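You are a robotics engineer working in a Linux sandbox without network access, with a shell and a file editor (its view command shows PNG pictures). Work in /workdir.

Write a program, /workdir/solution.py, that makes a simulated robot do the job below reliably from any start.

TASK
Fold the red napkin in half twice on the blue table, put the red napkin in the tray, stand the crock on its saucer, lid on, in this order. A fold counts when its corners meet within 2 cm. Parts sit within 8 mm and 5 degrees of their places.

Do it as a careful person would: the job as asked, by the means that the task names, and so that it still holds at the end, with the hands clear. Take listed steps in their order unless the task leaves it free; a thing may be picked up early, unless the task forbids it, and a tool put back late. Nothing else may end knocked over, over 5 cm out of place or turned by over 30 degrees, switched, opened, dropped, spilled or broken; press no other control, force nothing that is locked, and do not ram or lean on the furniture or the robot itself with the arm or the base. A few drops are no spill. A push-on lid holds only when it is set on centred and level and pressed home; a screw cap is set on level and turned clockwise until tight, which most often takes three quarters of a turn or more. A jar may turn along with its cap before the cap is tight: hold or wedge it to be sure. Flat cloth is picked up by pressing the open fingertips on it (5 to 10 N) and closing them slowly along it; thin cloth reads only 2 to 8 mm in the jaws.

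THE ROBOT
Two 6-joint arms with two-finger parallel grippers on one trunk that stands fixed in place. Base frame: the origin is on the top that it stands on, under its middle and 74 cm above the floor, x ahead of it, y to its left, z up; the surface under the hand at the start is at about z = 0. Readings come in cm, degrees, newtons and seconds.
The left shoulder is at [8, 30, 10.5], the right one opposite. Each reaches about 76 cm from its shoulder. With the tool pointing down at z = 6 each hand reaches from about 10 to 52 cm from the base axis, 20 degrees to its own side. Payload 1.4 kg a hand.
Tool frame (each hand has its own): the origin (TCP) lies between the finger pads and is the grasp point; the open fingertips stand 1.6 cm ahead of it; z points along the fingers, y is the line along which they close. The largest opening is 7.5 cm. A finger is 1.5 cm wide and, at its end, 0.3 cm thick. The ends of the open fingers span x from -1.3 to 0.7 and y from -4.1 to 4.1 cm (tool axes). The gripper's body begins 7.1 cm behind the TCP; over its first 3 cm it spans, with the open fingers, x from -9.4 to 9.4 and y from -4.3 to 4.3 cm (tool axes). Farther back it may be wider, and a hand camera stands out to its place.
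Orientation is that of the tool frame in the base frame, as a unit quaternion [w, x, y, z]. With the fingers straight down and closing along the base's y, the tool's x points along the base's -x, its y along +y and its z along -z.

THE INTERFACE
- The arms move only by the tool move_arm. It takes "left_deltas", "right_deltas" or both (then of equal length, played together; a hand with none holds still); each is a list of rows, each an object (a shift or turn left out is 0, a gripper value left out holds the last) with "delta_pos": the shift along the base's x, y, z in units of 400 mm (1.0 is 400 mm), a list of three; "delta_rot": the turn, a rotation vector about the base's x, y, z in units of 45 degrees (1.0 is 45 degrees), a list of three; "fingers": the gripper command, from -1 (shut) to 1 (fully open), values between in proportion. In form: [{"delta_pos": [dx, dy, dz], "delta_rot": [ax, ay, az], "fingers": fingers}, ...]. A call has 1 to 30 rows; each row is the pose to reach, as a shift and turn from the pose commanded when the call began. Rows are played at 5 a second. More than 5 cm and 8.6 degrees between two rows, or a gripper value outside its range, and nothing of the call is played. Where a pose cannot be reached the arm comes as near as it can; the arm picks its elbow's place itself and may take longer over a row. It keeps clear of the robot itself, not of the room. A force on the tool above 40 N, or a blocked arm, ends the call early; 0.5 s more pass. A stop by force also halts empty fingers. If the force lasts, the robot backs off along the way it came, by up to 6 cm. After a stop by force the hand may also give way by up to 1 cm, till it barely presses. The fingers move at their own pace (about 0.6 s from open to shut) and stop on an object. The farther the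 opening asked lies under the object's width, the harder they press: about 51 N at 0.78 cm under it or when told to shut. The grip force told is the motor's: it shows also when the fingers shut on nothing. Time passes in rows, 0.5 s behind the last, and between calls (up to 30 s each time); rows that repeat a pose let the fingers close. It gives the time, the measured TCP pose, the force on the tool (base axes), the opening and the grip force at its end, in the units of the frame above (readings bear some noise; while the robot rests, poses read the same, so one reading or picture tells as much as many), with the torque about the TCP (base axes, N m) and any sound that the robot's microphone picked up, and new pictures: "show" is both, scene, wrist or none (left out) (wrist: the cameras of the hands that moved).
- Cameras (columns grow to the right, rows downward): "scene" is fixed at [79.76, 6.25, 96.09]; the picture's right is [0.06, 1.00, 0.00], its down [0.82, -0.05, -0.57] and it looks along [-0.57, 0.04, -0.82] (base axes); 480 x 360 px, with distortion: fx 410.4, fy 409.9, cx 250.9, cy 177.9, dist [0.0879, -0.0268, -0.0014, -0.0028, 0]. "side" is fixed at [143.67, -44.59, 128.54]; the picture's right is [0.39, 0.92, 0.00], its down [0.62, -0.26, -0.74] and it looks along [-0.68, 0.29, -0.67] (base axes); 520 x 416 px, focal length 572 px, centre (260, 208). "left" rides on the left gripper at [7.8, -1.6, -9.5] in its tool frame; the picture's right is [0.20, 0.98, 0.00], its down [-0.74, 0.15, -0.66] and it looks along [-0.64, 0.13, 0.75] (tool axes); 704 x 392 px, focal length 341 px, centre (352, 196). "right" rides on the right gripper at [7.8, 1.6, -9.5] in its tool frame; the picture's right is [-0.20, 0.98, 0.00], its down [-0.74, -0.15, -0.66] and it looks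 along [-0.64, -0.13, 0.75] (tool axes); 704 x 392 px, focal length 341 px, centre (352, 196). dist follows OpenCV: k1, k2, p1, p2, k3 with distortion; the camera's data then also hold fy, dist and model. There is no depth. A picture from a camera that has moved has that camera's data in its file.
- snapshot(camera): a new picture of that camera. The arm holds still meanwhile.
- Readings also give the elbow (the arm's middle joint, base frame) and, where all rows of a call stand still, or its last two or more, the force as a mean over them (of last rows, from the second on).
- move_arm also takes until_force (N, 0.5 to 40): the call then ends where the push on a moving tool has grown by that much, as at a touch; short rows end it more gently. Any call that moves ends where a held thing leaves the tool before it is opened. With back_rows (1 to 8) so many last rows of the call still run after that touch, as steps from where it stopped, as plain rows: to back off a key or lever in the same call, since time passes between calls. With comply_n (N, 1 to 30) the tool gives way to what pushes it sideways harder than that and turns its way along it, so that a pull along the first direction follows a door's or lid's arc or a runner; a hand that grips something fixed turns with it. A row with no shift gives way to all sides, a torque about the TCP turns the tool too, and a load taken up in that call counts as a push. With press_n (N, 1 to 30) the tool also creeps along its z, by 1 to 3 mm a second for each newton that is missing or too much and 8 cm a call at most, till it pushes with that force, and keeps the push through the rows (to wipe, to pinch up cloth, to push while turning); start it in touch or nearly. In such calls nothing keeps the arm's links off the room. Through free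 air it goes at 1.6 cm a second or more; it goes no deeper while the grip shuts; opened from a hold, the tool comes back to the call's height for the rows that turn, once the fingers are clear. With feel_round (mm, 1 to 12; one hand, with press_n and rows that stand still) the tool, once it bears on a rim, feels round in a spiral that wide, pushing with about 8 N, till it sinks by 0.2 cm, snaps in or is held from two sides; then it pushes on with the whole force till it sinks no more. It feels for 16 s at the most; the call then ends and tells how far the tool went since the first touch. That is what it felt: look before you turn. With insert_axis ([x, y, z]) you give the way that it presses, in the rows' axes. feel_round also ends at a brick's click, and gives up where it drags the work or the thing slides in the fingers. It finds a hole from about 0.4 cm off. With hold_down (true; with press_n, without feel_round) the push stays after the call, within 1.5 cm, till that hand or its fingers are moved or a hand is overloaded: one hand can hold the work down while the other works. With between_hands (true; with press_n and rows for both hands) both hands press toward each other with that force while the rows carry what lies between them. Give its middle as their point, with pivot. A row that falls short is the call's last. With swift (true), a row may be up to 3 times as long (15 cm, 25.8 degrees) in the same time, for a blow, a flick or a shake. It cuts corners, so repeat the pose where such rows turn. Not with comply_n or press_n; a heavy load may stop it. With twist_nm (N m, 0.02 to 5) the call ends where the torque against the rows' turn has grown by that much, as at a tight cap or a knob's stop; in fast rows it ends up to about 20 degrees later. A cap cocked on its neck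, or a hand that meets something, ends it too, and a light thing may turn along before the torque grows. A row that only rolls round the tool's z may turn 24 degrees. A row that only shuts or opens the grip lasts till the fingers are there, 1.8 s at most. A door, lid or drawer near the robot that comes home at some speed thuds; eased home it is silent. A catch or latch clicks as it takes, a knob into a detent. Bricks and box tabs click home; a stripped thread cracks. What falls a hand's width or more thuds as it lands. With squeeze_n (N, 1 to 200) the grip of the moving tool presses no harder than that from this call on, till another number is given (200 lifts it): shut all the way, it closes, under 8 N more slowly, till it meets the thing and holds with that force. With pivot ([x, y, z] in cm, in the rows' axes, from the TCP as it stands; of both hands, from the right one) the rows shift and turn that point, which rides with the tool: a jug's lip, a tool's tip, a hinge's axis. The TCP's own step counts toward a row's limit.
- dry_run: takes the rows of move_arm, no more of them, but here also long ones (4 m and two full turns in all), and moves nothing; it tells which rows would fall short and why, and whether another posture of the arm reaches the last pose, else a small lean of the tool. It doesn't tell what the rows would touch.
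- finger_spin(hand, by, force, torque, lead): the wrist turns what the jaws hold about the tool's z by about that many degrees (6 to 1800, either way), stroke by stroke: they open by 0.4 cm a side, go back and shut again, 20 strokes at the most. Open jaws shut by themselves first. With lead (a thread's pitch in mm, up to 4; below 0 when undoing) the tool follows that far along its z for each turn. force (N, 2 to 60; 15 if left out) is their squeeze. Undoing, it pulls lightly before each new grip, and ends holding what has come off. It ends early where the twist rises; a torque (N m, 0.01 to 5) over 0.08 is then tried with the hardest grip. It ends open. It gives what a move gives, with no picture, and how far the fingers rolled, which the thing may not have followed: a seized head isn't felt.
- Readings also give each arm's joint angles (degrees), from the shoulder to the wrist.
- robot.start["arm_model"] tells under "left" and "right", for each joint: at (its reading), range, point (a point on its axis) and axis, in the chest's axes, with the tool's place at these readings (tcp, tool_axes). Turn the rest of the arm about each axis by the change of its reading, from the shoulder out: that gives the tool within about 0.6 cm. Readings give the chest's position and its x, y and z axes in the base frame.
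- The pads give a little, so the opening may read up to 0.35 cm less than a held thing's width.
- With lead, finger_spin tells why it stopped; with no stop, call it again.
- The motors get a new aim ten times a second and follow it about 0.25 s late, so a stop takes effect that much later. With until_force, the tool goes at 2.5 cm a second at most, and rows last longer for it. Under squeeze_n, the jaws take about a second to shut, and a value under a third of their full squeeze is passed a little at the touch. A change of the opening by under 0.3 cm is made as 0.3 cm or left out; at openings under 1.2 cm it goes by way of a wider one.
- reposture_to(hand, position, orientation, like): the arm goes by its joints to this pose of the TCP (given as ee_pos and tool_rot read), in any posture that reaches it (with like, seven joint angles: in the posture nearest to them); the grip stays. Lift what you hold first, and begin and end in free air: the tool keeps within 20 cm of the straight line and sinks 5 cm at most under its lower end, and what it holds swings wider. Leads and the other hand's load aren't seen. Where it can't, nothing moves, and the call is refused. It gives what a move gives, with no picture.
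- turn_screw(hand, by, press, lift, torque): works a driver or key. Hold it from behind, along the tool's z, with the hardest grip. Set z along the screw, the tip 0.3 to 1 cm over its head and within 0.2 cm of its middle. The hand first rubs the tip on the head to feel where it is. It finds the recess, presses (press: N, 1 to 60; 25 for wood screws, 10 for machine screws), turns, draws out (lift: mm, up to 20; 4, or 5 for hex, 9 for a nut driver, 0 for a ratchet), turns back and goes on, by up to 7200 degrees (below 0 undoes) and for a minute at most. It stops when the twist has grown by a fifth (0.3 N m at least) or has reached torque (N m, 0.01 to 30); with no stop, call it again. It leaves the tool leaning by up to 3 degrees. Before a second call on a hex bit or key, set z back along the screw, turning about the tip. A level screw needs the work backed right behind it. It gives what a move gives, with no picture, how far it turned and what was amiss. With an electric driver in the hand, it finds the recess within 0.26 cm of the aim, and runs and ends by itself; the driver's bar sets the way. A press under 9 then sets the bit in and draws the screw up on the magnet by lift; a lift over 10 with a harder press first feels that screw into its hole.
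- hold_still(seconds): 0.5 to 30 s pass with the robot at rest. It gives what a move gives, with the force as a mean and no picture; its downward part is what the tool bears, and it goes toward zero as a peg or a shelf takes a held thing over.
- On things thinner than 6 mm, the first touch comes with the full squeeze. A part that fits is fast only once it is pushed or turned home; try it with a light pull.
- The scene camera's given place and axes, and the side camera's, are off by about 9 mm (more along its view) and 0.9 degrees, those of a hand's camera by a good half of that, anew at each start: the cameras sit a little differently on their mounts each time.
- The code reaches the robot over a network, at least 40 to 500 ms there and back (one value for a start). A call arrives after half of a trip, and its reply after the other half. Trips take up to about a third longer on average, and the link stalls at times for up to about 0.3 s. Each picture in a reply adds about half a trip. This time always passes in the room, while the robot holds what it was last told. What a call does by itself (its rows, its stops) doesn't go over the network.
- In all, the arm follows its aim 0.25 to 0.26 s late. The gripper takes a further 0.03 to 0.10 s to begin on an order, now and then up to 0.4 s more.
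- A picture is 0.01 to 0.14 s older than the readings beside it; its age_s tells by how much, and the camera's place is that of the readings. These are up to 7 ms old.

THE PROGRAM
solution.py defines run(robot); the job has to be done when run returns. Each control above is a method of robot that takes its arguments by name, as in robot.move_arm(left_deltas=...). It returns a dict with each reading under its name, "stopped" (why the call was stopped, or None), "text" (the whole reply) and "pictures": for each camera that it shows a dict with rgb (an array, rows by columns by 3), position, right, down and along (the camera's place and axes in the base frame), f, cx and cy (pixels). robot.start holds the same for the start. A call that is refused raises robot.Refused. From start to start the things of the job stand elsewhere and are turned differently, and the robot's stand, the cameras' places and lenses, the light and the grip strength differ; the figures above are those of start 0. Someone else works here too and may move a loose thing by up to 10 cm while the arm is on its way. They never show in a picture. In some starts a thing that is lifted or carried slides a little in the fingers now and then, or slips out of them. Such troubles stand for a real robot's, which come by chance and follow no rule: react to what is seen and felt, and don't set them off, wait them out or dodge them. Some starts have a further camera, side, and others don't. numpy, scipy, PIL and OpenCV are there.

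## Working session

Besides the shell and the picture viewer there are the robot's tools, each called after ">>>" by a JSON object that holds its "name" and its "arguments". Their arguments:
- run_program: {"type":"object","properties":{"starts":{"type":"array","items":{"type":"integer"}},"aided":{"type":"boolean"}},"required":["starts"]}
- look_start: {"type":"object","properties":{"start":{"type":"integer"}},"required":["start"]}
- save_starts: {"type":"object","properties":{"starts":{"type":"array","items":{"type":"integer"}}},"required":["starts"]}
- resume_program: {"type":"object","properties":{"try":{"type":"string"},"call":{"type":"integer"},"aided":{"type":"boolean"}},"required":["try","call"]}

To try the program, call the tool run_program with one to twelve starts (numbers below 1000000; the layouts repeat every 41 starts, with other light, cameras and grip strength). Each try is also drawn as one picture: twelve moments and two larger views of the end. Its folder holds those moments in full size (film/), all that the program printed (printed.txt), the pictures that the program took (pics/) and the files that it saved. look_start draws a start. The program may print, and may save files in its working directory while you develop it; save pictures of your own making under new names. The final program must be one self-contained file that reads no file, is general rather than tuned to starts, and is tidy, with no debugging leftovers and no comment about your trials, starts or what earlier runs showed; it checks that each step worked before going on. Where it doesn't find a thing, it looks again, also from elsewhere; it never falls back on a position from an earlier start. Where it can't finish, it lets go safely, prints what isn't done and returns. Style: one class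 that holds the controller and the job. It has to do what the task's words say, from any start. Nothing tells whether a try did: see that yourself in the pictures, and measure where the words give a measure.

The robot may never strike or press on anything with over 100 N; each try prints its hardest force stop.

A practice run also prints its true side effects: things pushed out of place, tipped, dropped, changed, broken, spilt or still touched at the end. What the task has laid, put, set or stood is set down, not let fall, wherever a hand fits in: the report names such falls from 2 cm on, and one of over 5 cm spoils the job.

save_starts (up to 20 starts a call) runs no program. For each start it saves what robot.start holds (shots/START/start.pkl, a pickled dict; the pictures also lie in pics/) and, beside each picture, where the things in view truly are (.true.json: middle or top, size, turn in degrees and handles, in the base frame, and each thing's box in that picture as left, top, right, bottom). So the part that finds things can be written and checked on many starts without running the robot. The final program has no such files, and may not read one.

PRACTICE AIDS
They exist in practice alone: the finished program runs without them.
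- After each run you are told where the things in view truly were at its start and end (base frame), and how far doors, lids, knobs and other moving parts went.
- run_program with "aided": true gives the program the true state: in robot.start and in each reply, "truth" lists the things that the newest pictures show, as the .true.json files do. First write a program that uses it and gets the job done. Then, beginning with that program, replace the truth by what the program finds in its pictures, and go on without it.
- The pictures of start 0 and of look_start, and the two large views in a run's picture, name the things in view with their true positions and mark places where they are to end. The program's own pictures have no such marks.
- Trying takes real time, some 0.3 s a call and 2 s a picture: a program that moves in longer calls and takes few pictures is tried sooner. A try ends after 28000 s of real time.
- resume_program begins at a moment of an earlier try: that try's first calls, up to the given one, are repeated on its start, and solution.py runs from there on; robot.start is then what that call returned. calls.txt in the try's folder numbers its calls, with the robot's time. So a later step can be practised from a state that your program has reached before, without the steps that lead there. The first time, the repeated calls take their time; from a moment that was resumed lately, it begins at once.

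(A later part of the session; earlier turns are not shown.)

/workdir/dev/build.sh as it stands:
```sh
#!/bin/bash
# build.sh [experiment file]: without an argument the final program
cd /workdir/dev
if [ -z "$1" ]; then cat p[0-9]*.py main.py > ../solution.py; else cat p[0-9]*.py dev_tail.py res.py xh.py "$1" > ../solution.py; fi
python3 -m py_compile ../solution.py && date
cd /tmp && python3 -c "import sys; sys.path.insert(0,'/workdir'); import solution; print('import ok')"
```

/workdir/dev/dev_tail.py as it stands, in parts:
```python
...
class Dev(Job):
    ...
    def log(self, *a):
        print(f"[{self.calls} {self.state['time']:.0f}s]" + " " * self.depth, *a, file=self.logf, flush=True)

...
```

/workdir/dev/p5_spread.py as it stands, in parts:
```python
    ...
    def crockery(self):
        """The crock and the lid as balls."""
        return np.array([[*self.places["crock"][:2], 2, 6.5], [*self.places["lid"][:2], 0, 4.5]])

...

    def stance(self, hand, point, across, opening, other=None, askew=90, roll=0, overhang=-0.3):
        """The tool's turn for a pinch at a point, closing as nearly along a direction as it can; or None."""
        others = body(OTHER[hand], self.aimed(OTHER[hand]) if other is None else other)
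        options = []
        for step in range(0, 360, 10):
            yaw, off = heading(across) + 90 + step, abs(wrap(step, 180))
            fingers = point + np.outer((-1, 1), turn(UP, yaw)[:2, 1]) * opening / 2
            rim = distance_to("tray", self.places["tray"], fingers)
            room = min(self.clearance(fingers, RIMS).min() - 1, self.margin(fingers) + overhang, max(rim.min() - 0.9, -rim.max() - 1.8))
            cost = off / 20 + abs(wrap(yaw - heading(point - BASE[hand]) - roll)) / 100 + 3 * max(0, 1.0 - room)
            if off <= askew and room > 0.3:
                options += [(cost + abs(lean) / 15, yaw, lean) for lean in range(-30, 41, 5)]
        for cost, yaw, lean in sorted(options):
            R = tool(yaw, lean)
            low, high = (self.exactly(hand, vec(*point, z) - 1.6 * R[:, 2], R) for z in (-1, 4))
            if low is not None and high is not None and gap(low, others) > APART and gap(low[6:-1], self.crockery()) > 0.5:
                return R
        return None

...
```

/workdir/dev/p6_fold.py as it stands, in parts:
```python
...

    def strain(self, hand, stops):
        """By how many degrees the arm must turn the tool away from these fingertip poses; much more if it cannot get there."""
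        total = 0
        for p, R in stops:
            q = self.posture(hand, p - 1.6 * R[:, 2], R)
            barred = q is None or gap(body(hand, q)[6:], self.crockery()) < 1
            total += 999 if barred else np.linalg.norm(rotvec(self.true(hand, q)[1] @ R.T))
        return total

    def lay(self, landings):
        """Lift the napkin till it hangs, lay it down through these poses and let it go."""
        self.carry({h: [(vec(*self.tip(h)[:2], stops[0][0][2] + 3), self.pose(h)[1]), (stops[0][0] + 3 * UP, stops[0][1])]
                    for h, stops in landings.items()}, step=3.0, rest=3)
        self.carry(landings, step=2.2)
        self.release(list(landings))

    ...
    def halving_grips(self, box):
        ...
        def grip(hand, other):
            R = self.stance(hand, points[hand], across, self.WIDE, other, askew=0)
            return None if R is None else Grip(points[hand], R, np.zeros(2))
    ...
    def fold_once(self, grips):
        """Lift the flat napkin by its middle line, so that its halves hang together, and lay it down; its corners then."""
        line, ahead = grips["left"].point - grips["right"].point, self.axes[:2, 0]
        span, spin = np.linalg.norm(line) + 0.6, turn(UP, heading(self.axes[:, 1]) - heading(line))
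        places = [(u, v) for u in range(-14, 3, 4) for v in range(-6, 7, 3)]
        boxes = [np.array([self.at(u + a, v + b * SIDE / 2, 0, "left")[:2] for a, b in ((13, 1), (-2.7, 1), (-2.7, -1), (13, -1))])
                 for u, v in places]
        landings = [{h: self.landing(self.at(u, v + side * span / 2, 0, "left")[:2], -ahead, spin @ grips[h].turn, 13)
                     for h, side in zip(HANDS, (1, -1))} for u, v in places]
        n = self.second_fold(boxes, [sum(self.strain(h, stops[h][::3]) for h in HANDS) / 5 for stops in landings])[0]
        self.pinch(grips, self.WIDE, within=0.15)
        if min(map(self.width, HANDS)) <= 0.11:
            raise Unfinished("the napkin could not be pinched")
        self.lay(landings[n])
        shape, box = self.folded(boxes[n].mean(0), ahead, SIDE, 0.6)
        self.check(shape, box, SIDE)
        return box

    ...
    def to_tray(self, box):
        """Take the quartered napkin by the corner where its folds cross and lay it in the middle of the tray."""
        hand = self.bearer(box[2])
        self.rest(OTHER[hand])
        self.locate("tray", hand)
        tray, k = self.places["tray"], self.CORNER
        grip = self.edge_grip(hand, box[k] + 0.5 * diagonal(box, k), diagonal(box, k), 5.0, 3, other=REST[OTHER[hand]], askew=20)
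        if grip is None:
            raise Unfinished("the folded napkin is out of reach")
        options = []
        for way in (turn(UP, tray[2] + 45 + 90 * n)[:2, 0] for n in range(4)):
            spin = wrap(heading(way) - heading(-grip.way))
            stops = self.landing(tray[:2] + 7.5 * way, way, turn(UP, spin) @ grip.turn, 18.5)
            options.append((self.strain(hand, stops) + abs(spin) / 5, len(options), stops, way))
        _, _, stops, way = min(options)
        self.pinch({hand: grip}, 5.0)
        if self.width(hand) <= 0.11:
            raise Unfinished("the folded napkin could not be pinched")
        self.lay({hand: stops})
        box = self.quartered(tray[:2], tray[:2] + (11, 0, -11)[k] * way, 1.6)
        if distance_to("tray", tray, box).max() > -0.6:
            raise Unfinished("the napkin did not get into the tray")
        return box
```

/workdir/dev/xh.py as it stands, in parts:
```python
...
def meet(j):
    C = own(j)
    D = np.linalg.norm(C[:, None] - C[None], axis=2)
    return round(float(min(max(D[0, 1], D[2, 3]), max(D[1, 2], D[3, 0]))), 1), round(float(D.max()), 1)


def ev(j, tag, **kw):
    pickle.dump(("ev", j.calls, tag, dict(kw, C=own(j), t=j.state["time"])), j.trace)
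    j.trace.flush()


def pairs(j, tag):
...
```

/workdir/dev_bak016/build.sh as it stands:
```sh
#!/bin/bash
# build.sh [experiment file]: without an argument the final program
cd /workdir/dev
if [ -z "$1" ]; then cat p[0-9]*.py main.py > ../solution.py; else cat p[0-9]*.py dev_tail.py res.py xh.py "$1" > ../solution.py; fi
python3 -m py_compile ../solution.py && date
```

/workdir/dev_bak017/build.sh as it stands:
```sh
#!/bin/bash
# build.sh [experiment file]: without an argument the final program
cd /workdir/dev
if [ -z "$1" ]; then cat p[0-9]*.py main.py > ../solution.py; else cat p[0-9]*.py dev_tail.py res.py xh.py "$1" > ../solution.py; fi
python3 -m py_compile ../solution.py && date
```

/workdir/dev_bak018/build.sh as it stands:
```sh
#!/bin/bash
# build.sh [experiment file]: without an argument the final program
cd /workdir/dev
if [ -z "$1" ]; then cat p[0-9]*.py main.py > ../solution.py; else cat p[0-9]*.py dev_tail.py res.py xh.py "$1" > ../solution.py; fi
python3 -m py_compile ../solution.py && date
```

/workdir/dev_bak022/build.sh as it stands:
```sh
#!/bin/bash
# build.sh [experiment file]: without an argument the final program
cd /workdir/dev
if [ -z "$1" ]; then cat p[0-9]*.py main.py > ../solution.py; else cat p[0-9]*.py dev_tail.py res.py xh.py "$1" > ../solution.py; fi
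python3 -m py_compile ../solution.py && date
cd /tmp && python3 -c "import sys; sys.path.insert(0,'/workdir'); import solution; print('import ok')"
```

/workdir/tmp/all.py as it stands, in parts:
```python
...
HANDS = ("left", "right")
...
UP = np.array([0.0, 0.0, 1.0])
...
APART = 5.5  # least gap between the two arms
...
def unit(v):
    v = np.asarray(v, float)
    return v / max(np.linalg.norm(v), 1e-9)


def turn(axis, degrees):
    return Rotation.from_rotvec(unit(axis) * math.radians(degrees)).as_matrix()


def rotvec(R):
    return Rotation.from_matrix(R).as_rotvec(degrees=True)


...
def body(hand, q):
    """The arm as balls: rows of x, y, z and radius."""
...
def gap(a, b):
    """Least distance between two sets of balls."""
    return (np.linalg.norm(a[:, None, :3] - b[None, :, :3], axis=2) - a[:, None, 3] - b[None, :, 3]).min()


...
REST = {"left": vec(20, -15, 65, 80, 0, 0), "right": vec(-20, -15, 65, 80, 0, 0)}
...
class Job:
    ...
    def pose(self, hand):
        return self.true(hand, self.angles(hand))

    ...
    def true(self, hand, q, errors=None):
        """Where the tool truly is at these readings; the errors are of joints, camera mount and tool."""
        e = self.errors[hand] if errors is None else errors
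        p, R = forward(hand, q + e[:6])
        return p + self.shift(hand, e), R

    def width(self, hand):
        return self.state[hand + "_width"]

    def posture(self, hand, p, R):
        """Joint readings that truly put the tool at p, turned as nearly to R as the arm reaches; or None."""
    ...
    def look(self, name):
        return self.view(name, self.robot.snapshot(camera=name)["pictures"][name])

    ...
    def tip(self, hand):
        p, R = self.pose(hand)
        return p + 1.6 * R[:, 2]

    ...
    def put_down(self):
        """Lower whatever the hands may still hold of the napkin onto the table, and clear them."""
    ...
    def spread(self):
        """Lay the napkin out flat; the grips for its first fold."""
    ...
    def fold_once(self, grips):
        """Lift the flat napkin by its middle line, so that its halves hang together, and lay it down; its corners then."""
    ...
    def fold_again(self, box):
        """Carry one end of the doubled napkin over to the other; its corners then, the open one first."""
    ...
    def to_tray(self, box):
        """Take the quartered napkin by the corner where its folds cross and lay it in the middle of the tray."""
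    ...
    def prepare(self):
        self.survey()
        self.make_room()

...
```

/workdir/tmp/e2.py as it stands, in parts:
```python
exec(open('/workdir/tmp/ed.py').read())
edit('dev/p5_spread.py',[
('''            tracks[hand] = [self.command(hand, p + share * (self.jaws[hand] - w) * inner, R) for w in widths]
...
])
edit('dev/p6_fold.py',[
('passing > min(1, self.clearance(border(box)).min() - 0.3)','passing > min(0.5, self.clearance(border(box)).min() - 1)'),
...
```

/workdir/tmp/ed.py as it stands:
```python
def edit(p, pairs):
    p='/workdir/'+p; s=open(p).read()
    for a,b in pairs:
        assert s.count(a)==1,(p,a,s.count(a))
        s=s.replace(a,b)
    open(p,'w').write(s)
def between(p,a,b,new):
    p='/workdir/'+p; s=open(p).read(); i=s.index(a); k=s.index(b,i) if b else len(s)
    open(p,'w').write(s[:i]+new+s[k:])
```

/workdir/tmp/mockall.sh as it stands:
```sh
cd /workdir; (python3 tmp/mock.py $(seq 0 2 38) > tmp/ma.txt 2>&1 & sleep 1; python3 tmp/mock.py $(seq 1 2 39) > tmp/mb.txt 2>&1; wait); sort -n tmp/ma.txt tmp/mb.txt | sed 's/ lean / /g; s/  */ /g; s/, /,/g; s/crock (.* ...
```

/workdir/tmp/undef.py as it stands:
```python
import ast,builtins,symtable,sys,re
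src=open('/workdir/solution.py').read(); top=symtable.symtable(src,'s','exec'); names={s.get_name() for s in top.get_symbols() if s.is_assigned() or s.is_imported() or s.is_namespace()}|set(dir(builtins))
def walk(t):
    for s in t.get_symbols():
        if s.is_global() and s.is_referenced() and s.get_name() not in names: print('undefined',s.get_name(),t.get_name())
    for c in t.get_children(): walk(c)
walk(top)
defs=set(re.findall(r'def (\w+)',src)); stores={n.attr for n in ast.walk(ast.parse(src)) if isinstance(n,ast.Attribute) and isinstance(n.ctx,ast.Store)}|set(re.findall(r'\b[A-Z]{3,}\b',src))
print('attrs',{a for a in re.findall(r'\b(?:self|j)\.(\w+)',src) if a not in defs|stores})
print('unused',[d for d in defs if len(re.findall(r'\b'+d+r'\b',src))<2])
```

```bash
cd /workdir; python3 - <<'E'
exec(open('/workdir/tmp/ed.py').read())
between('dev/p6_fold.py','    def strain(','    def lay(','''    def strain(self, landings):
        """By how many degrees the arms must turn the tools away from these fingertip poses; much more if they are barred."""
        total = 0
        for stop in list(zip(*landings.values()))[::3]:
            arms = {h: body(h, REST[h]) for h in HANDS}
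            for hand, (p, R) in zip(landings, stop):
                q = self.posture(hand, p - 1.6 * R[:, 2], R)
                if q is None:
                    return 999
                arms[hand] = body(hand, q)
                total += np.linalg.norm(rotvec(self.true(hand, q)[1] @ R.T)) + 40 * max(0, 1.5 - gap(arms[hand][6:], self.crockery()))
            total += 20 * max(0, APART - gap(*arms.values()))
        return total

''')
edit('dev/p6_fold.py',[
('[sum(self.strain(h, stops[h][::3]) for h in HANDS) / 5 for stops in landings]','[self.strain(stops) / 5 for stops in landings]'),
('self.strain(hand, stops) + abs(spin) / 5','self.strain({hand: stops}) + abs(spin) / 5'),
('self.WIDE, other, askew=0)','self.WIDE, other, askew=0, slant=15 * unit(box.mean(0) - points[hand]))'),
('range(-14, 3, 4)','range(-13, 3, 3)'),
])
edit('dev/p5_spread.py',[
('roll=0, overhang=-0.3):','roll=0, overhang=-0.3, slant=(0, 0)):'),
('(cost + abs(lean) / 15, yaw, lean)','(cost + abs(lean - turn(UP, yaw)[:2, 0] @ slant) / 15, yaw, lean)'),
])
E
timeout 570 bash tmp/mockall.sh
```

```text
0 [37.5 11.5] 0 l room 3.7 t 274 cpu 5 spread2 [1,1]; land 11 room 4.9 l [36.0,27.0] [36.0,-4.0]; fold_o2 [35,57]; carry_1 [31]; to_tra1 [59]; 
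1 [ 32.5 -27.5] 5 r room 3.6 t 284 cpu 6 open_out self left; spread2 [1,1]; land 15 room 3.6 r [38.0,-11.0] [41.0,-43.0]; fold_o2 [51,57]; carry_1 [46]; to_tra1 [60]; 
2 [32. 12.5] 0 l room 4.2 t 278 cpu 5 spread2 [12,1]; take_side self left; land 11 room 4.8 l [36.0,28.0] [36.0,-3.0]; fold_o2 [35,57]; carry_1 [32]; to_tra1 [59]; 
3 [33. 9.5] 0 l room 2.9 t 287 cpu 5 spread2 [1,1]; land 7 room 5.0 l [37.0,22.0] [37.0,-9.0]; fold_o2 [51,57]; carry_1 [30]; to_tra1 [59]; 
4 [33. 9.] -5 l room 1.8 t 282 cpu 5 spread2 [1,1]; land 7 room 4.2 l [35.0,22.0] [33.0,-10.0]; fold_o2 [44,57]; carry_1 [30]; to_tra1 [59]; 
5 [37. 13.5] 0 l room 4.1 t 272 cpu 5 spread2 [1,1]; land 12 room 5.8 l [38.0,32.0] [38.0,1.0]; fold_o2 [43,57]; carry_1 [36]; to_tra1 [59]; 
6 [31. 30.] -5 l room 3.5 t 304 cpu 10 lid (left,-1,15,-40,-40); spread2 [1,5]; spread self right; land 16 room 0.4 l [39.0,42.0] [36.0,11.0]; fold_o2 [57,40]; carry_1 [45]; to_tra1 [60]; 
7 [38. 16.5] 0 l room 0.9 t 278 cpu 5 spread2 [1,1]; land 13 room 0.8 l [36.0,1.0] [36.0,32.0]; fold_o2 [35,57]; carry_1 [50]; to_tra1 [60]; 
8 [ 31.5 -27.5] 5 r room 3.6 t 290 cpu 6 lay_out self left; spread2 [1,1]; land 16 room 3.6 r [37.0,-11.0] [40.0,-43.0]; fold_o2 [45,57]; carry_1 [46]; to_tra1 [60]; 
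9 [37.5 0. ] 0 l room 4.0 t 293 cpu 5 spread2 [1,1]; land 6 room 3.0 r [33.0,10.0] [33.0,-22.0]; fold_o2 [57,43]; fold_once self left; carry_1 [50]; to_tra1 [60]; 
10 [ 33. -21.] 0 r room 3.4 t 279 cpu 5 spread2 [4,9]; land 11 room 3.3 r [40.0,-5.0] [40.0,-37.0]; fold_o2 [57,57]; carry_1 [50]; to_tra1 [60]; 
11 [38. 0.] 0 l room 3.5 t 284 cpu 4 spread2 [1,1]; land 3 room 3.5 r [30.0,13.0] [30.0,-19.0]; fold_o2 [57,54]; fold_once self left; carry_1 [50]; to_tra1 [60]; 
12 [37.5 12. ] 0 l room 0.1 t 280 cpu 5 spread NOGRIP; spread2 [1,1]; land 15 room 0.0 l [33.0,-4.0] [33.0,28.0]; fold_o2 [25,41]; carry_1 [50]; to_tra1 [60]; 
13 [38.5 13.5] 0 l room 2.8 t 277 cpu 5 spread2 [1,1]; land 11 room 5.7 l [40.0,32.0] [40.0,1.0]; fold_o2 [50,57]; carry_1 [37]; to_tra1 [59]; 
14 [32.5 21.5] 0 l room 3.8 t 307 cpu 8 lid (left,-1,0,0,0); spread2 [6,1]; land 10 room 6.3 l [40.0,34.0] [40.0,3.0]; fold_o2 [57,57]; carry_1 [38]; to_tra1 [60]; 
15 [33.5 9. ] 0 l room 2.9 t 290 cpu 5 spread2 [1,1]; land 7 room 4.9 l [32.0,22.0] [32.0,-10.0]; fold_o2 [40,57]; carry_1 [26]; to_tra1 [59]; 
16 [30. -1.] 0 r room 3.2 t 285 cpu 5 spread2 [1,1]; land 3 room 3.2 r [28.0,15.0] [28.0,-17.0]; fold_o2 [57,49]; carry_1 [51]; to_tra1 [55]; 
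17 [ 32.5 -15.5] 0 r room 3.9 t 344 cpu 9 
18 [ 35.5 -18.5] 0 r room 0.6 t 276 cpu 5 spread2 [1,1]; land 12 room 0.5 r [43.0,-34.0] [43.0,-3.0]; fold_o2 [57,57]; carry_1 [39]; to_tra1 [60]; 
19 [30.5 16. ] 0 l room 0.8 t 280 cpu 8 spread2 [5,3]; land 12 room 0.7 l [38.0,0.0] [38.0,32.0]; fold_o2 [40,57]; carry_1 [50]; to_tra1 [36]; 
20 [29.5 29. ] -5 l room 1.6 t 282 cpu 9 lay_out gap 2.5; lay_out self right; open_out self right; spread2 [1,1]; take_side self right; spread gap 3.0; land 200 room 5.5 l [36.0,50.0] [33.0,19.0]; fold_o2 [57,53]; carry_1 [50]; to_tra1 [71]; 
21 [30. 1.] 0 l room 1.2 t 277 cpu 5 spread2 [1,1]; land 3 room 1.3 l [31.0,-15.0] [31.0,17.0]; fold_o2 [57,57]; carry_1 [51]; to_tra1 [55]; 
22 [33. 9.] 0 l room 3.3 t 286 cpu 5 spread2 [1,1]; land 9 room 3.3 l [34.0,25.0] [34.0,-7.0]; fold_o2 [35,57]; carry_1 [29]; to_tra1 [59]; 
23 [35. 11.] 0 l room 1.4 t 272 cpu 5 spread2 [1,1]; land 8 room 4.3 l [36.0,24.0] [36.0,-8.0]; fold_o2 [47,57]; carry_1 [30]; to_tra1 [59]; 
24 [ 32.5 -21.5] 0 r room 3.9 t 281 cpu 5 spread2 [1,6]; land 11 room 3.8 r [40.0,-6.0] [40.0,-37.0]; fold_o2 [57,57]; carry_1 [50]; to_tra1 [60]; 
25 [29. 7.5] 0 l room 2.7 t 289 cpu 6 spread2 [3,15]; spread gap 1.8; land 12 room 5.6 l [33.0,26.0] [33.0,-5.0]; fold_o2 [29,49]; carry_1 [29]; to_tra1 [59]; 
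26 [37. 3.5] 0 l room 3.8 t 289 cpu 5 spread2 [1,1]; land 3 room 3.7 l [29.0,19.0] [29.0,-12.0]; fold_o2 [53,57]; fold_once self right; carry_1 [22]; to_tra1 [60]; 
27 [34. 9.5] 0 l room 2.4 t 293 cpu 5 spread2 [1,1]; land 7 room 5.8 l [32.0,22.0] [32.0,-9.0]; fold_o2 [40,57]; carry_1 [26]; to_tra1 [59]; 
28 [35.5 1. ] 0 l room 4.0 t 280 cpu 5 spread2 [1,1]; land 5 room 3.3 l [31.0,20.0] [31.0,-12.0]; fold_o2 [53,57]; carry_1 [24]; to_tra1 [60]; 
29 [33.5 -9. ] 0 r room 2.8 t 314 cpu 6 spread2 [1,1]; land 8 room 4.1 r [38.0,7.0] [38.0,-25.0]; fold_o2 [57,50]; carry_1 [50]; to_tra1 [60]; 
30 [36.5 0. ] 0 l room 4.0 t 284 cpu 5 spread2 [1,1]; land 4 room 4.3 l [32.0,19.0] [32.0,-13.0]; fold_o2 [54,57]; carry_1 [24]; to_tra1 [60]; 
31 [ 32. -27.] 5 r room 3.0 t 287 cpu 6 lay_out self left; open_out self left; spread2 [1,1]; land 16 room 3.1 r [38.0,-11.0] [40.0,-42.0]; fold_o2 [47,57]; carry_1 [46]; to_tra1 [60]; 
32 [ 38. -18.5] 0 r room 0.5 t 319 cpu 5 spread2 [1,1]; land 13 room 0.5 r [42.0,-34.0] [42.0,-3.0]; fold_o2 [57,57]; carry_1 [39]; to_tra1 [63]; 
33 [33.5 10. ] 0 l room 2.4 t 283 cpu 5 spread2 [1,1]; land 11 room 2.3 l [38.0,26.0] [38.0,-6.0]; fold_o2 [47,57]; carry_1 [32]; to_tra1 [59]; 
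34 [39.5 -4.5] 0 r room 1.9 t 278 cpu 5 spread2 [1,1]; land 8 room 4.8 r [35.0,8.0] [35.0,-23.0]; fold_o2 [57,42]; carry_1 [50]; to_tra1 [59]; 
35 [ 32.5 -21.5] 0 r room 3.8 t 280 cpu 5 spread2 [1,6]; land 11 room 3.7 r [40.0,-6.0] [40.0,-37.0]; fold_o2 [57,57]; carry_1 [50]; to_tra1 [60]; 
36 [33.5 8.5] 0 l room 2.7 t 286 cpu 5 spread2 [1,1]; land 9 room 3.8 l [35.0,24.0] [35.0,-7.0]; fold_o2 [38,57]; carry_1 [29]; to_tra1 [59]; 
37 [36.5 18. ] -5 l room 3.4 t 276 cpu 5 spread2 [1,1]; land 10 room 3.8 l [39.0,34.0] [36.0,2.0]; fold_o2 [57,54]; carry_1 [39]; to_tra1 [59]; 
38 [30. 33.5] 0 l room 3.6 t 280 cpu 8 spread2 [1,10]; land 17 room 3.5 l [37.0,49.0] [37.0,18.0]; fold_o2 [57,42]; carry_1 [48]; to_tra1 [60]; 
39 [39. 5.] 0 l room 2.3 t 284 cpu 5 spread2 [1,1]; land 6 room 2.3 l [37.0,21.0] [37.0,-11.0]; fold_o2 [54,57]; carry_1 [29]; to_tra1 [60]; 
```

```bash
cd /workdir; cat > dev/x14.py <<'E'


def experiment(j):
    k = int(os.getcwd().split("start")[-1]) // 41
    mapper, release, pinch, folded = j.map_napkin, j.release, j.pinch, j.folded

    def check(shape, box, length):
        try:
            Job.check(j, shape, box, length)
            j.log("NEAT yes", meet(j))
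        except Unfinished:
            j.log("NEAT no", meet(j))
        ev(j, "check", box=box, length=length)
        pairs(j, "lies")

    def spy_map(*a, **kw):
        if j.state["time"] > LIMIT + 130 * j.folding:
            raise TimeoutError()
        return mapper(*a, **kw)

    def spy_release(hands):
        j.look("scene")
        pairs(j, "held")
        ev(j, "release", tips={h: j.tip(h) for h in hands}, z={h: j.pose(h)[1][:, 2] for h in hands})
        j.log("lean", [round(math.degrees(math.acos(-j.pose(h)[1][2, 2]))) for h in hands])
        release(hands)

    def spy_pinch(grips, *a, **kw):
        if j.folding:
            ev(j, "pinch", grips={h: tuple(g) for h, g in grips.items()})
        r = pinch(grips, *a, **kw)
        if j.folding:
            for h in r:
                j.look(h)
            j.look("scene")
            pairs(j, "pinched")
            ev(j, "pinched", spots=r, w={h: j.width(h) for h in r}, tips={h: j.tip(h) for h in r})
        return r
    j.check, j.map_napkin, j.release, j.pinch, j.folding = check, spy_map, spy_release, spy_pinch, False
    j.prepare()
    while j.state["time"] < LIMIT:
        try:
            j.folding = False
            j.WIDE, j.EDGE = (4.5, 6.0)[k % 2], (3.6, 6.0, 4.6)[k % 3]
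            grips = j.spread()
            j.folding = True
            j.log("variant", j.WIDE, j.EDGE)
            k += 1
            ev(j, "flat", variant=(j.WIDE, j.EDGE))
            box = j.fold_once(grips)
            j.log("FOLD1", meet(j))
            if meet(j)[0] > 5:
                continue
            box = j.fold_again(box)
            j.log("FOLD2", meet(j))
            if meet(j)[1] > 6:
                continue
            box = j.to_tray(box)
            j.log("TRAY", meet(j), j.truth["red napkin"]["centre"], j.truth["tray"]["centre"])
            break
        except TimeoutError:
            break
        except Exception as e:
            j.log(repr(e) if isinstance(e, Unfinished) else traceback.format_exc()[-500:])
            j.put_down()
    j.put_down()


LIMIT = 280
E
dev/build.sh x14.py; python3 tmp/undef.py; python3 -c "print([41*(20+i)+l for i,l in enumerate((0,3,5,9,10,13,16,22,26,29,33,1))])"
```

```text
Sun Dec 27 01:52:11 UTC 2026
import ok
attrs set()
unused ['__getattr__']
[820, 864, 907, 952, 994, 1038, 1082, 1129, 1174, 1218, 1263, 1272]
```

>>> {"name": "run_program", "arguments": {"starts": [820,864,907,952,994,1038,1082,1129,1174,1218,1263,1272], "aided": true}}

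```text
start 820: the program ran to its end; ended at 286 s after 193 calls; force stops 0; side effects: none; picture: runs/023_start820/film.png
truly, at the start (base frame, cm): red napkin middle [37.9, 9.1, 2.0], its own corners [[44.2, 6.7, 0.1], [40.2, 15.4, 0.1], [29.0, 13.9, 0.2], [40.5, 4.3, 2.8]], 18% lying open; blue table top [19.5, 10.0, 0.0], turned 90.0 degrees; tray tray top [38.0, 45.0, 0.6], turned 90.0 degrees; saucer middle [38.6, -16.1, 0.8], turned 8.0 degrees; soup crock middle [27.6, -35.5, 3.3], turned 54.0 degrees; crock lid middle [14.9, -9.9, 2.0], turned -35.0 degrees; tray middle [38.0, 45.0, 1.1], turned 90.0 degrees
truly, at the end (base frame, cm): red napkin middle [37.2, 11.7, 0.1], its own corners [[21.7, -2.4, 1.3], [23.2, 26.4, 0.9], [52.9, 26.7, 0.4], [52.1, -3.2, 0.1]], 98% lying open; blue table top [19.5, 10.0, 0.0], turned 90.0 degrees; tray tray top [38.0, 45.0, 0.6], turned 90.0 degrees; saucer middle [38.6, -16.1, 0.8], turned 8.0 degrees; soup crock middle [27.6, -35.5, 3.3], turned 54.0 degrees; crock lid middle [14.9, -9.9, 2.0], turned -35.0 degrees; tray middle [38.0, 45.0, 1.1], turned 90.0 degrees

start 864: the program ran to its end; ended at 359 s after 220 calls; force stops 0; side effects: none; picture: runs/023_start864/film.png
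truly, at the start (base frame, cm): red napkin middle [27.0, 7.0, 2.0], its own corners [[31.6, 2.1, 0.3], [31.0, 10.8, 0.1], [20.2, 15.2, 0.1], [25.7, 4.0, 5.0]], 19% lying open; blue table top [14.5, 5.0, 0.0], turned 90.0 degrees; tray tray top [33.0, 40.0, 0.6], turned 90.0 degrees; saucer middle [41.0, -21.2, 0.8], turned -86.0 degrees; soup crock middle [23.4, -40.0, 3.3], turned 66.0 degrees; crock lid middle [20.0, -14.6, 2.0], turned 133.0 degrees; tray middle [33.0, 40.0, 1.1], turned 90.0 degrees
truly, at the end (base frame, cm): red napkin middle [34.7, 9.4, 0.3], its own corners [[41.3, -6.1, 0.3], [41.7, -4.9, 0.9], [39.3, 23.7, 0.3], [40.6, 23.0, 0.1]], 49% lying open; blue table top [14.5, 5.0, 0.0], turned 90.0 degrees; tray tray top [33.0, 40.0, 0.6], turned 90.0 degrees; saucer middle [41.0, -21.2, 0.8], turned -86.0 degrees; soup crock middle [23.4, -40.0, 3.3], turned 66.0 degrees; crock lid middle [20.0, -14.6, 2.0], turned 133.0 degrees; tray middle [33.0, 40.0, 1.1], turned 90.0 degrees

start 907: the program ran to its end; ended at 288 s after 173 calls; force stops 2, the hardest at 40 N; side effects: none; picture: runs/023_start907/film.png
truly, at the start (base frame, cm): red napkin middle [26.1, 16.1, 2.2], its own corners [[32.9, 12.7, 0.1], [28.5, 21.2, 0.1], [17.0, 20.6, 0.1], [26.4, 9.6, 0.5]], 19% lying open; tray tray top [38.0, 50.0, 0.6], turned 90.0 degrees; saucer middle [46.5, -22.5, 0.8], turned 110.0 degrees; soup crock middle [24.8, -24.3, 3.3], turned 168.0 degrees; crock lid middle [15.5, -9.5, 2.0], turned -3.0 degrees; tray middle [38.0, 50.0, 1.1], turned 90.0 degrees
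truly, at the end (base frame, cm): red napkin middle [31.4, 12.9, 0.2], its own corners [[25.0, 27.5, 0.4], [43.6, 27.4, 0.1], [45.7, -1.2, 0.1], [26.4, -2.8, 2.1]], 79% lying open; blue table top [19.5, 15.0, 0.0], turned 90.0 degrees; tray tray top [38.0, 50.0, 0.6], turned 90.0 degrees; saucer middle [46.5, -22.5, 0.8], turned 110.0 degrees; soup crock middle [24.8, -24.3, 3.3], turned 168.0 degrees; crock lid middle [15.5, -9.5, 2.0], turned -3.0 degrees; tray middle [38.0, 50.0, 1.1], turned 90.0 degrees

start 952: the program ran to its end; ended at 349 s after 240 calls; force stops 2, the hardest at 40 N; side effects: none; picture: runs/023_start952/film.png
truly, at the start (base frame, cm): red napkin middle [28.8, 6.2, 2.5], its own corners [[34.9, 3.1, 0.1], [31.0, 11.3, 0.1], [20.3, 11.7, 0.1], [30.8, 0.3, 2.5]], 17% lying open; blue table top [19.5, 0.0, 0.0], turned 90.0 degrees; tray tray top [38.0, 35.0, 0.6], turned 90.0 degrees; saucer middle [45.0, -30.6, 0.8], turned 159.0 degrees; soup crock middle [22.5, -43.8, 3.3], turned -8.0 degrees; crock lid middle [12.5, -11.4, 2.0], turned 81.0 degrees; tray middle [38.0, 35.0, 1.1], turned 90.0 degrees
truly, at the end (base frame, cm): red napkin middle [31.7, -2.4, 0.3], its own corners [[40.5, -17.8, 0.3], [36.2, -17.0, 1.1], [35.3, 13.0, 0.1], [36.4, 10.6, 0.1]], 53% lying open; blue table top [19.5, 0.0, 0.0], turned 90.0 degrees; tray tray top [38.0, 35.0, 0.6], turned 90.0 degrees; saucer middle [45.0, -30.6, 0.8], turned 159.0 degrees; soup crock middle [22.5, -43.8, 3.3], turned -8.0 degrees; crock lid middle [10.4, -5.8, 2.0], turned 74.0 degrees; tray middle [38.0, 35.0, 1.1], turned 90.0 degrees

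start 994: the program ran to its end; ended at 285 s after 178 calls; force stops 0; side effects: none; picture: runs/023_start994/film.png
truly, at the start (base frame, cm): red napkin middle [25.2, -19.2, 1.6], its own corners [[31.5, -23.7, 0.9], [29.7, -15.5, 0.1], [17.9, -10.7, 0.1], [14.0, -30.3, 0.1]], 29% lying open; blue table top [14.5, -25.0, 0.0], turned 90.0 degrees; tray tray top [33.0, 10.0, 0.6], turned 90.0 degrees; saucer middle [37.0, -47.1, 0.8], turned 54.0 degrees; soup crock middle [37.1, -65.1, 3.3], turned 76.0 degrees; crock lid middle [10.3, -53.9, 2.0], turned -81.0 degrees; tray middle [33.0, 10.0, 1.1], turned 90.0 degrees
truly, at the end (base frame, cm): red napkin middle [30.8, -18.3, 0.1], its own corners [[47.0, -32.6, 0.4], [17.3, -33.4, 0.9], [14.3, -3.5, 0.1], [45.4, -2.1, 0.1]], 99% lying open; blue table top [14.5, -25.0, 0.0], turned 90.0 degrees; tray tray top [33.0, 10.0, 0.6], turned 90.0 degrees; saucer middle [37.0, -47.1, 0.8], turned 54.0 degrees; soup crock middle [37.1, -65.1, 3.3], turned 76.0 degrees; crock lid middle [10.3, -53.9, 2.0], turned -81.0 degrees

start 1038: the program ran to its end; ended at 318 s after 210 calls; force stops 0; side effects: none; picture: runs/023_start1038/film.png
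truly, at the start (base frame, cm): red napkin middle [33.0, 18.3, 2.1], its own corners [[40.5, 15.8, 0.1], [35.8, 22.6, 0.1], [25.2, 24.5, 0.1], [34.9, 10.7, 0.1]], 19% lying open; blue table top [19.5, 15.0, 0.0], turned 90.0 degrees; tray tray top [38.0, 50.0, 0.6], turned 90.0 degrees; saucer middle [42.8, -11.9, 0.8], turned -134.0 degrees; soup crock middle [22.8, -19.0, 3.3], turned 174.0 degrees; crock lid middle [14.5, 5.0, 2.0], turned 46.0 degrees; tray middle [38.0, 50.0, 1.1], turned 90.0 degrees
truly, at the end (base frame, cm): red napkin middle [37.2, 17.5, 0.3], its own corners [[44.1, 2.4, 1.0], [44.2, 4.6, 0.1], [40.5, 33.1, 0.2], [42.3, 31.9, 0.1]], 47% lying open; blue table top [19.5, 15.0, 0.0], turned 90.0 degrees; tray tray top [38.0, 50.0, 0.6], turned 90.0 degrees; saucer middle [42.8, -11.9, 0.8], turned -134.0 degrees; soup crock middle [22.8, -19.0, 3.3], turned 174.0 degrees; crock lid middle [14.5, 5.0, 2.0], turned 46.0 degrees; tray middle [38.0, 50.0, 1.1], turned 90.0 degrees

start 1082: the program ran to its end; ended at 298 s after 159 calls; force stops 0; side effects: none; picture: runs/023_start1082/film.png
truly, at the start (base frame, cm): red napkin middle [28.6, -2.3, 2.2], its own corners [[35.8, -6.5, 0.3], [32.8, 2.0, 0.1], [21.3, 5.6, 0.1], [27.1, -7.8, 2.2]], 20% lying open; blue table top [14.5, -5.0, 0.0], turned 90.0 degrees; tray tray top [33.0, 30.0, 0.6], turned 90.0 degrees; saucer middle [41.9, -26.8, 0.8], turned 40.0 degrees; soup crock middle [15.7, -43.8, 3.3], turned 43.0 degrees; crock lid middle [21.3, -25.2, 2.0], turned -95.0 degrees; tray middle [33.0, 30.0, 1.1], turned 90.0 degrees
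truly, at the end (base frame, cm): red napkin middle [30.8, -16.5, 1.3], its own corners [[33.9, -6.3, 0.8], [35.0, -13.9, 0.1], [25.7, -4.5, 0.8], [31.6, -27.6, 1.0]], 27% lying open; blue table top [14.5, -5.0, 0.0], turned 90.0 degrees; tray tray top [33.0, 30.0, 0.6], turned 90.0 degrees; saucer middle [41.9, -26.8, 0.8], turned 40.0 degrees; soup crock middle [15.7, -43.8, 3.3], turned 43.0 degrees; crock lid middle [21.3, -25.2, 2.0], turned -95.0 degrees; tray middle [33.0, 30.0, 1.1], turned 90.0 degrees

start 1129: the program ran to its end; ended at 329 s after 218 calls; force stops 0; side effects: none; picture: runs/023_start1129/film.png
truly, at the start (base frame, cm): red napkin middle [23.5, 9.1, 2.2], its own corners [[31.4, 7.3, 0.2], [25.5, 14.6, 0.1], [14.1, 13.6, 0.1], [24.4, 2.9, 0.9]], 18% lying open; blue table top [14.5, 5.0, 0.0], turned 90.0 degrees; tray tray top [33.0, 40.0, 0.6], turned 90.0 degrees; saucer middle [41.3, -17.7, 0.8], turned -14.0 degrees; soup crock middle [36.2, -35.7, 3.3], turned -10.0 degrees; crock lid middle [12.6, -13.8, 2.0], turned -51.0 degrees; tray middle [33.0, 40.0, 1.1], turned 90.0 degrees
truly, at the end (base frame, cm): red napkin middle [34.6, 10.8, 0.4], its own corners [[41.3, -4.8, 0.1], [42.9, -2.9, 0.7], [38.6, 26.7, 0.1], [40.8, 25.3, 0.5]], 47% lying open; blue table top [14.5, 5.0, 0.0], turned 90.0 degrees; tray tray top [33.0, 40.0, 0.6], turned 90.0 degrees; saucer middle [41.3, -17.7, 0.8], turned -14.0 degrees; soup crock middle [36.2, -35.7, 3.3], turned -10.0 degrees; crock lid middle [12.6, -13.8, 2.0], turned -51.0 degrees; tray middle [33.0, 40.0, 1.1], turned 90.0 degrees

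start 1174: the program ran to its end; ended at 292 s after 209 calls; force stops 0; side effects: none; picture: runs/023_start1174/film.png
truly, at the start (base frame, cm): red napkin middle [33.9, 0.6, 1.9], its own corners [[41.9, 1.0, 0.4], [34.2, 6.8, 0.1], [23.7, 2.8, 0.4], [34.5, -4.9, 3.5]], 20% lying open; blue table top [19.5, 0.0, 0.0], turned 90.0 degrees; tray tray top [38.0, 35.0, 0.6], turned 90.0 degrees; saucer middle [40.2, -38.6, 0.8], turned 138.0 degrees; soup crock middle [20.9, -43.3, 3.3], turned -160.0 degrees; crock lid middle [13.8, -17.3, 2.0], turned -166.0 degrees; tray middle [38.0, 35.0, 1.1], turned 90.0 degrees
truly, at the end (base frame, cm): red napkin middle [34.5, 4.7, 0.2], its own corners [[47.6, 21.7, 0.1], [26.3, 16.7, 0.1], [20.5, -11.7, 1.6], [50.9, -8.4, 0.4]], 88% lying open; blue table top [19.5, 0.0, 0.0], turned 90.0 degrees; tray tray top [38.0, 35.0, 0.6], turned 90.0 degrees; saucer middle [40.2, -38.6, 0.8], turned 138.0 degrees; soup crock middle [20.9, -43.3, 3.3], turned -160.0 degrees; crock lid middle [13.8, -17.3, 2.0], turned -166.0 degrees; tray middle [38.0, 35.0, 1.1], turned 90.0 degrees

start 1218: the program ran to its end; ended at 343 s after 250 calls; force stops 0; side effects: none; picture: runs/023_start1218/film.png
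truly, at the start (base frame, cm): red napkin middle [22.0, 38.1, 2.4], its own corners [[29.4, 37.5, 0.4], [22.9, 43.3, 0.1], [11.9, 41.9, 0.1], [25.4, 33.3, 0.1]], 18% lying open; blue table top [14.5, 35.0, 0.0], turned 90.0 degrees; tray tray top [33.0, 70.0, 0.6], turned 90.0 degrees; saucer middle [39.2, 17.8, 0.8], turned 2.0 degrees; soup crock middle [9.7, -10.1, 3.3], turned 91.0 degrees; crock lid middle [19.3, 14.8, 2.0], turned -178.0 degrees; tray middle [33.0, 70.0, 1.1], turned 90.0 degrees
truly, at the end (base frame, cm): red napkin middle [35.0, -12.6, 0.4], its own corners [[42.0, -27.9, 1.2], [43.1, -26.8, 0.6], [39.3, 3.3, 0.1], [39.0, 0.9, 0.1]], 48% lying open; blue table top [14.5, 35.0, 0.0], turned 90.0 degrees; tray tray top [33.0, 70.0, 0.6], turned 90.0 degrees; saucer middle [39.2, 17.8, 0.8], turned 2.0 degrees; soup crock middle [9.7, -10.1, 3.3], turned 91.0 degrees; crock lid middle [19.3, 14.8, 2.0], turned -178.0 degrees

start 1263: the program ran to its end; ended at 388 s after 264 calls; force stops 0; side effects: none; picture: runs/023_start1263/film.png
truly, at the start (base frame, cm): red napkin middle [27.6, -0.7, 1.8], its own corners [[33.5, -3.6, 0.5], [31.6, 5.0, 0.1], [20.6, 8.1, 0.8], [26.7, -6.5, 1.7]], 24% lying open; blue table top [14.5, 5.0, 0.0], turned 90.0 degrees; tray tray top [33.0, 40.0, 0.6], turned 90.0 degrees; saucer middle [43.3, -15.0, 0.8], turned 164.0 degrees; soup crock middle [17.9, -40.9, 3.3], turned 17.0 degrees; crock lid middle [20.4, -13.8, 2.0], turned -85.0 degrees; tray middle [33.0, 40.0, 1.1], turned 90.0 degrees
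truly, at the end (base frame, cm): red napkin middle [37.0, 10.3, 0.3], its own corners [[42.5, 26.5, 0.4], [44.1, 25.1, 0.1], [43.8, -5.1, 0.1], [42.9, -3.2, 0.1]], 50% lying open; blue table top [14.5, 5.0, 0.0], turned 90.0 degrees; tray tray top [33.0, 40.0, 0.6], turned 90.0 degrees; saucer middle [43.3, -15.0, 0.8], turned 164.0 degrees; soup crock middle [17.9, -40.9, 3.3], turned 17.0 degrees; crock lid middle [20.4, -13.8, 2.0], turned -85.0 degrees; tray middle [33.0, 40.0, 1.1], turned 90.0 degrees

start 1272: the program ran to its end; ended at 293 s after 178 calls; force stops 0; side effects: none; picture: runs/023_start1272/film.png
truly, at the start (base frame, cm): red napkin middle [27.8, -27.8, 1.6], its own corners [[36.4, -27.3, 1.4], [28.4, -21.0, 0.1], [17.4, -26.3, 0.2], [25.6, -43.5, 0.1]], 28% lying open; blue table top [19.5, -30.0, 0.0], turned 90.0 degrees; tray tray top [38.0, 5.0, 0.6], turned 90.0 degrees; saucer middle [40.2, -73.2, 0.8], turned 6.0 degrees; soup crock middle [24.0, -77.4, 3.3], turned 18.0 degrees; crock lid middle [11.2, -50.1, 2.0], turned 45.0 degrees; tray middle [38.0, 5.0, 1.1], turned 90.0 degrees
truly, at the end (base frame, cm): red napkin middle [38.4, -27.1, 0.1], its own corners [[52.5, -10.7, 0.8], [22.8, -14.0, 1.0], [24.4, -43.3, 1.7], [54.9, -41.7, 0.6]], 99% lying open; blue table top [19.5, -30.0, 0.0], turned 90.0 degrees; tray tray top [36.2, 5.2, 0.6], turned 86.0 degrees; saucer middle [40.2, -73.2, 0.8], turned 6.0 degrees; soup crock middle [24.0, -77.4, 3.3], turned 18.0 degrees; crock lid middle [11.2, -50.1, 2.0], turned 45.0 degrees
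```

```bash
cd /workdir; for d in runs/023_*; do echo "== $d"; grep -E "variant|FOLD|TRAY|Unfinished|Error| P (lies|pinched)|lean|real" $d/log.txt | cut -c1-190 | sed 's/  */ /g'; done
```

```text
== runs/023_start1038
[119 187s] variant 6.0 6.0
[128 200s] P pinched (25.4, 39.8) 0-1 [25.2 -2.7] z 0.6 1.7 at [26.3 1.3] 3-2 [23.5 -1.4] z 0.1 0.1 at [28.1 30.8] top 3.3
[131 208s] lean [45, 56]
[141 221s] P lies (2.6, 32.1) 0-1 [-0.2 -2.4] z 1.0 0.1 at [44.2 3.6] 3-2 [ 0.1 -1.4] z 0.2 0.1 at [44.1 33.3] top 1.6
[141 221s] FOLD1 (2.6, 32.1)
[150 236s] P pinched (2.5, 29.4) 0-1 [-0.1 -2.4] z 0.9 0.1 at [44.2 4.6] 3-2 [ 1.6 -0.3] z 2.0 1.9 at [41.3 31.4] top 3.1
[172 266s] P pinched (2.5, 28.4) 0-1 [-0.1 -2.3] z 1.0 0.1 at [44.2 4.6] 3-2 [ 1.7 -1. ] z 3.3 2.6 at [41.2 30.5] top 4.3
[194 295s] P pinched (2.4, 28.0) 0-1 [-0.1 -2.2] z 1.0 0.1 at [44.2 4.6] 3-2 [ 1. -0.3] z 3.3 3.4 at [40.8 30.1] top 4.0
[206 311s] Unfinished('the doubled napkin could not be pinched')
[210 318s] real 1251
== runs/023_start1082
[73 129s] Unfinished('the napkin slipped out of the fingers')
[153 286s] Unfinished('the napkin slipped out of the fingers')
[159 298s] real 1317
== runs/023_start1129
[127 199s] variant 6.0 3.6
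[137 216s] P pinched (26.8, 40.8) 0-1 [-25.3 -1.8] z 0.5 0.7 at [45.8 -4. ] 3-2 [-26.7 -2.2] z 0.7 0.1 at [44.9 26.9] top 3.5
[140 224s] lean [37, 57]
[150 236s] P lies (2.0, 32.0) 0-1 [-1.5 -1.1] z 0.1 0.7 at [43.5 -6. ] 3-2 [-1.2 -1.2] z 0.1 0.1 at [43.1 24.9] top 2.7
[150 236s] FOLD1 (2.0, 32.0)
[160 249s] P pinched (2.3, 28.9) 0-1 [-1.5 -1.6] z 0.1 0.7 at [42.9 -3.4] 3-2 [-0.1 -1.2] z 0.6 0.1 at [41.1 23.9] top 3.6
[181 277s] P pinched (2.6, 30.6) 0-1 [-1.6 -1.9] z 0.1 0.7 at [42.9 -2.9] 3-2 [ 1.2 -1. ] z 0.5 0.4 at [39.9 25.8] top 2.9
[202 305s] P pinched (2.9, 32.0) 0-1 [-1.6 -1.9] z 0.1 0.7 at [42.9 -2.9] 3-2 [ 2.2 -1.8] z 0.5 0.1 at [38.4 27.1] top 3.2
[214 323s] Unfinished('the doubled napkin could not be pinched')
[218 329s] real 1293
== runs/023_start1174
[145 206s] variant 4.5 6.0
[156 217s] P pinched (30.4, 42.2) 0-1 [-30.5 4.9] z 0.3 0.1 at [55.6 14. ] 3-2 [-26.9 4.5] z 0.7 0.1 at [ 49.3 -15.7] top 2.2
[156 217s] Unfinished('the napkin could not be pinched')
[209 292s] real 1235
== runs/023_start1218
[161 232s] variant 6.0 4.6
[170 242s] P pinched (27.2, 41.5) 0-1 [-27.2 -0.2] z 0.1 0.5 at [ 46.4 -24.5] 3-2 [-26.2 -0.7] z 1.7 0.1 at [46.4 6.6] top 3.0
[173 250s] lean [53, 26]
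[185 265s] P lies (2.6, 31.9) 0-1 [-1.1 -0.8] z 1.1 0.7 at [ 43.2 -27.5] 3-2 [-1.4 -2.2] z 0.1 0.1 at [42.6 3.6] top 1.7
[185 265s] FOLD1 (2.6, 31.9)
[195 275s] P pinched (3.2, 29.1) 0-1 [-1.2 -0.9] z 1.2 0.7 at [ 43.3 -26.8] 3-2 [-2.2 -2.3] z 0.1 0.1 at [41. 1.4] top 2.8
[217 301s] P pinched (2.5, 29.3) 0-1 [-1.1 -1. ] z 1.2 0.6 at [ 43.3 -27.2] 3-2 [-1.6 -1.9] z 0.1 0.3 at [40. 1.] top 2.6
[236 326s] P pinched (2.5, 30.6) 0-1 [-1.1 -1.1] z 1.2 0.6 at [ 43.1 -26.8] 3-2 [ 0.9 -2.3] z 0.1 0.3 at [37.2 2.3] top 2.9
[246 338s] Unfinished('the doubled napkin could not be pinched')
[250 343s] real 1409
== runs/023_start1263
[170 258s] variant 4.5 3.6
[180 275s] P pinched (26.8, 41.7) 0-1 [-26.4 -1.7] z 1.0 0.1 at [44.9 25.5] 3-2 [-26.7 -1.8] z 0.6 0.1 at [48.8 -4.9] top 3.4
[183 283s] lean [45, 57]
[195 298s] P lies (2.5, 32.3) 0-1 [-1. 1.4] z 0.2 0.1 at [44.5 25. ] 3-2 [-1.1 2.3] z 0.1 0.1 at [44.7 -5.9] top 1.8
[195 298s] FOLD1 (2.5, 32.3)
[205 310s] P pinched (2.5, 31.4) 0-1 [-1.5 1.2] z 1.4 0.2 at [43.8 24.8] 3-2 [-1.2 2.2] z 0.1 0.1 at [44.7 -5.3] top 1.9
[227 340s] P pinched (1.9, 30.1) 0-1 [-1.1 1.4] z 0.1 0.1 at [44.5 24.4] 3-2 [-0.6 1.8] z 0.1 0.1 at [43.3 -4.3] top 2.7
[248 366s] P pinched (2.4, 29.1) 0-1 [-1.3 0.1] z 3.2 1.2 at [43.8 23.7] 3-2 [-0.9 1.9] z 0.1 0.1 at [43.8 -5.1] top 3.2
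[260 381s] Unfinished('the doubled napkin could not be pinched')
[264 388s] real 1435
== runs/023_start1272
[136 221s] variant 6.0 6.0
[146 240s] P pinched (29.9, 42.1) 0-1 [-29.9 -1. ] z 0.1 0.6 at [50.7 -9.1] 3-2 [-27.1 -1.5] z 0.8 0.2 at [ 50.8 -39.6] top 2.9
[146 240s] Unfinished('the napkin could not be pinched')
[178 293s] real 1171
== runs/023_start820
[193 286s] real 1348
== runs/023_start864
[134 225s] variant 6.0 3.6
[144 243s] P pinched (25.6, 39.5) 0-1 [-25.6 0.6] z 0.1 0.7 at [43.8 -5.4] 3-2 [-24.3 0.1] z 1.4 0.2 at [43.6 25.4] top 3.7
[147 252s] lean [35, 47]
[157 268s] P lies (2.4, 31.4) 0-1 [-0.3 -0.8] z 0.2 0.7 at [41.7 -6.3] 3-2 [-0.5 -2.3] z 0.1 0.3 at [42.5 24.3] top 1.6
[157 268s] FOLD1 (2.4, 31.4)
[166 280s] P pinched (2.5, 31.0) 0-1 [-0.4 -1. ] z 0.3 0.8 at [41.8 -5.7] 3-2 [ 1.3 -2.1] z 0.1 0.3 at [40.1 24.3] top 2.2
[185 307s] P pinched (2.3, 30.2) 0-1 [-0.4 -1.2] z 0.3 0.9 at [41.7 -4.9] 3-2 [ 1.7 -1.4] z 0.1 0.8 at [39.1 24. ] top 3.1
[204 335s] P pinched (2.3, 30.5) 0-1 [-0.4 -1.2] z 0.3 0.9 at [41.7 -4.9] 3-2 [ 1.8 -1.4] z 0.1 0.4 at [38.6 24.3] top 2.6
[216 352s] Unfinished('the doubled napkin could not be pinched')
[220 358s] real 1355
== runs/023_start907
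[88 149s] Unfinished('the napkin slipped out of the fingers')
[173 288s] real 1361
== runs/023_start952
[153 231s] variant 6.0 4.6
[163 247s] P pinched (27.6, 41.4) 0-1 [25.6 -2.3] z 0.1 1.0 at [ 26.2 -15.7] 3-2 [27.6 -0.8] z 0.1 0.4 at [25.7 14.1] top 3.2
[166 254s] lean [57, 49]
[176 267s] P lies (4.4, 31.0) 0-1 [ 4.3 -0.9] z 0.1 0.8 at [ 36.1 -18.2] 3-2 [ 1.5 -1.6] z 0.1 0.1 at [37.6 11.8] top 1.8
[176 267s] FOLD1 (4.4, 31.0)
[186 280s] P pinched (4.5, 29.9) 0-1 [ 4.3 -0.8] z 0.2 1.1 at [ 36.2 -17.1] 3-2 [ 2.3 -0.7] z 0.1 1.2 at [33.9 11.2] top 3.7
[207 308s] P pinched (6.2, 31.0) 0-1 [ 4.3 -0.9] z 0.2 1.1 at [ 36.2 -17. ] 3-2 [ 1.1 -3.2] z 5.3 0.1 at [35.1 12.6] top 6.2
[228 334s] P pinched (4.4, 28.9) 0-1 [ 4.3 -0.8] z 0.3 1.1 at [ 36.2 -17. ] 3-2 [ 0.8 -0.8] z 2.0 3.9 at [35. 10.3] top 5.4
[236 343s] Unfinished('the doubled napkin could not be pinched')
[240 349s] real 1229
== runs/023_start994
[178 285s] real 1232
```

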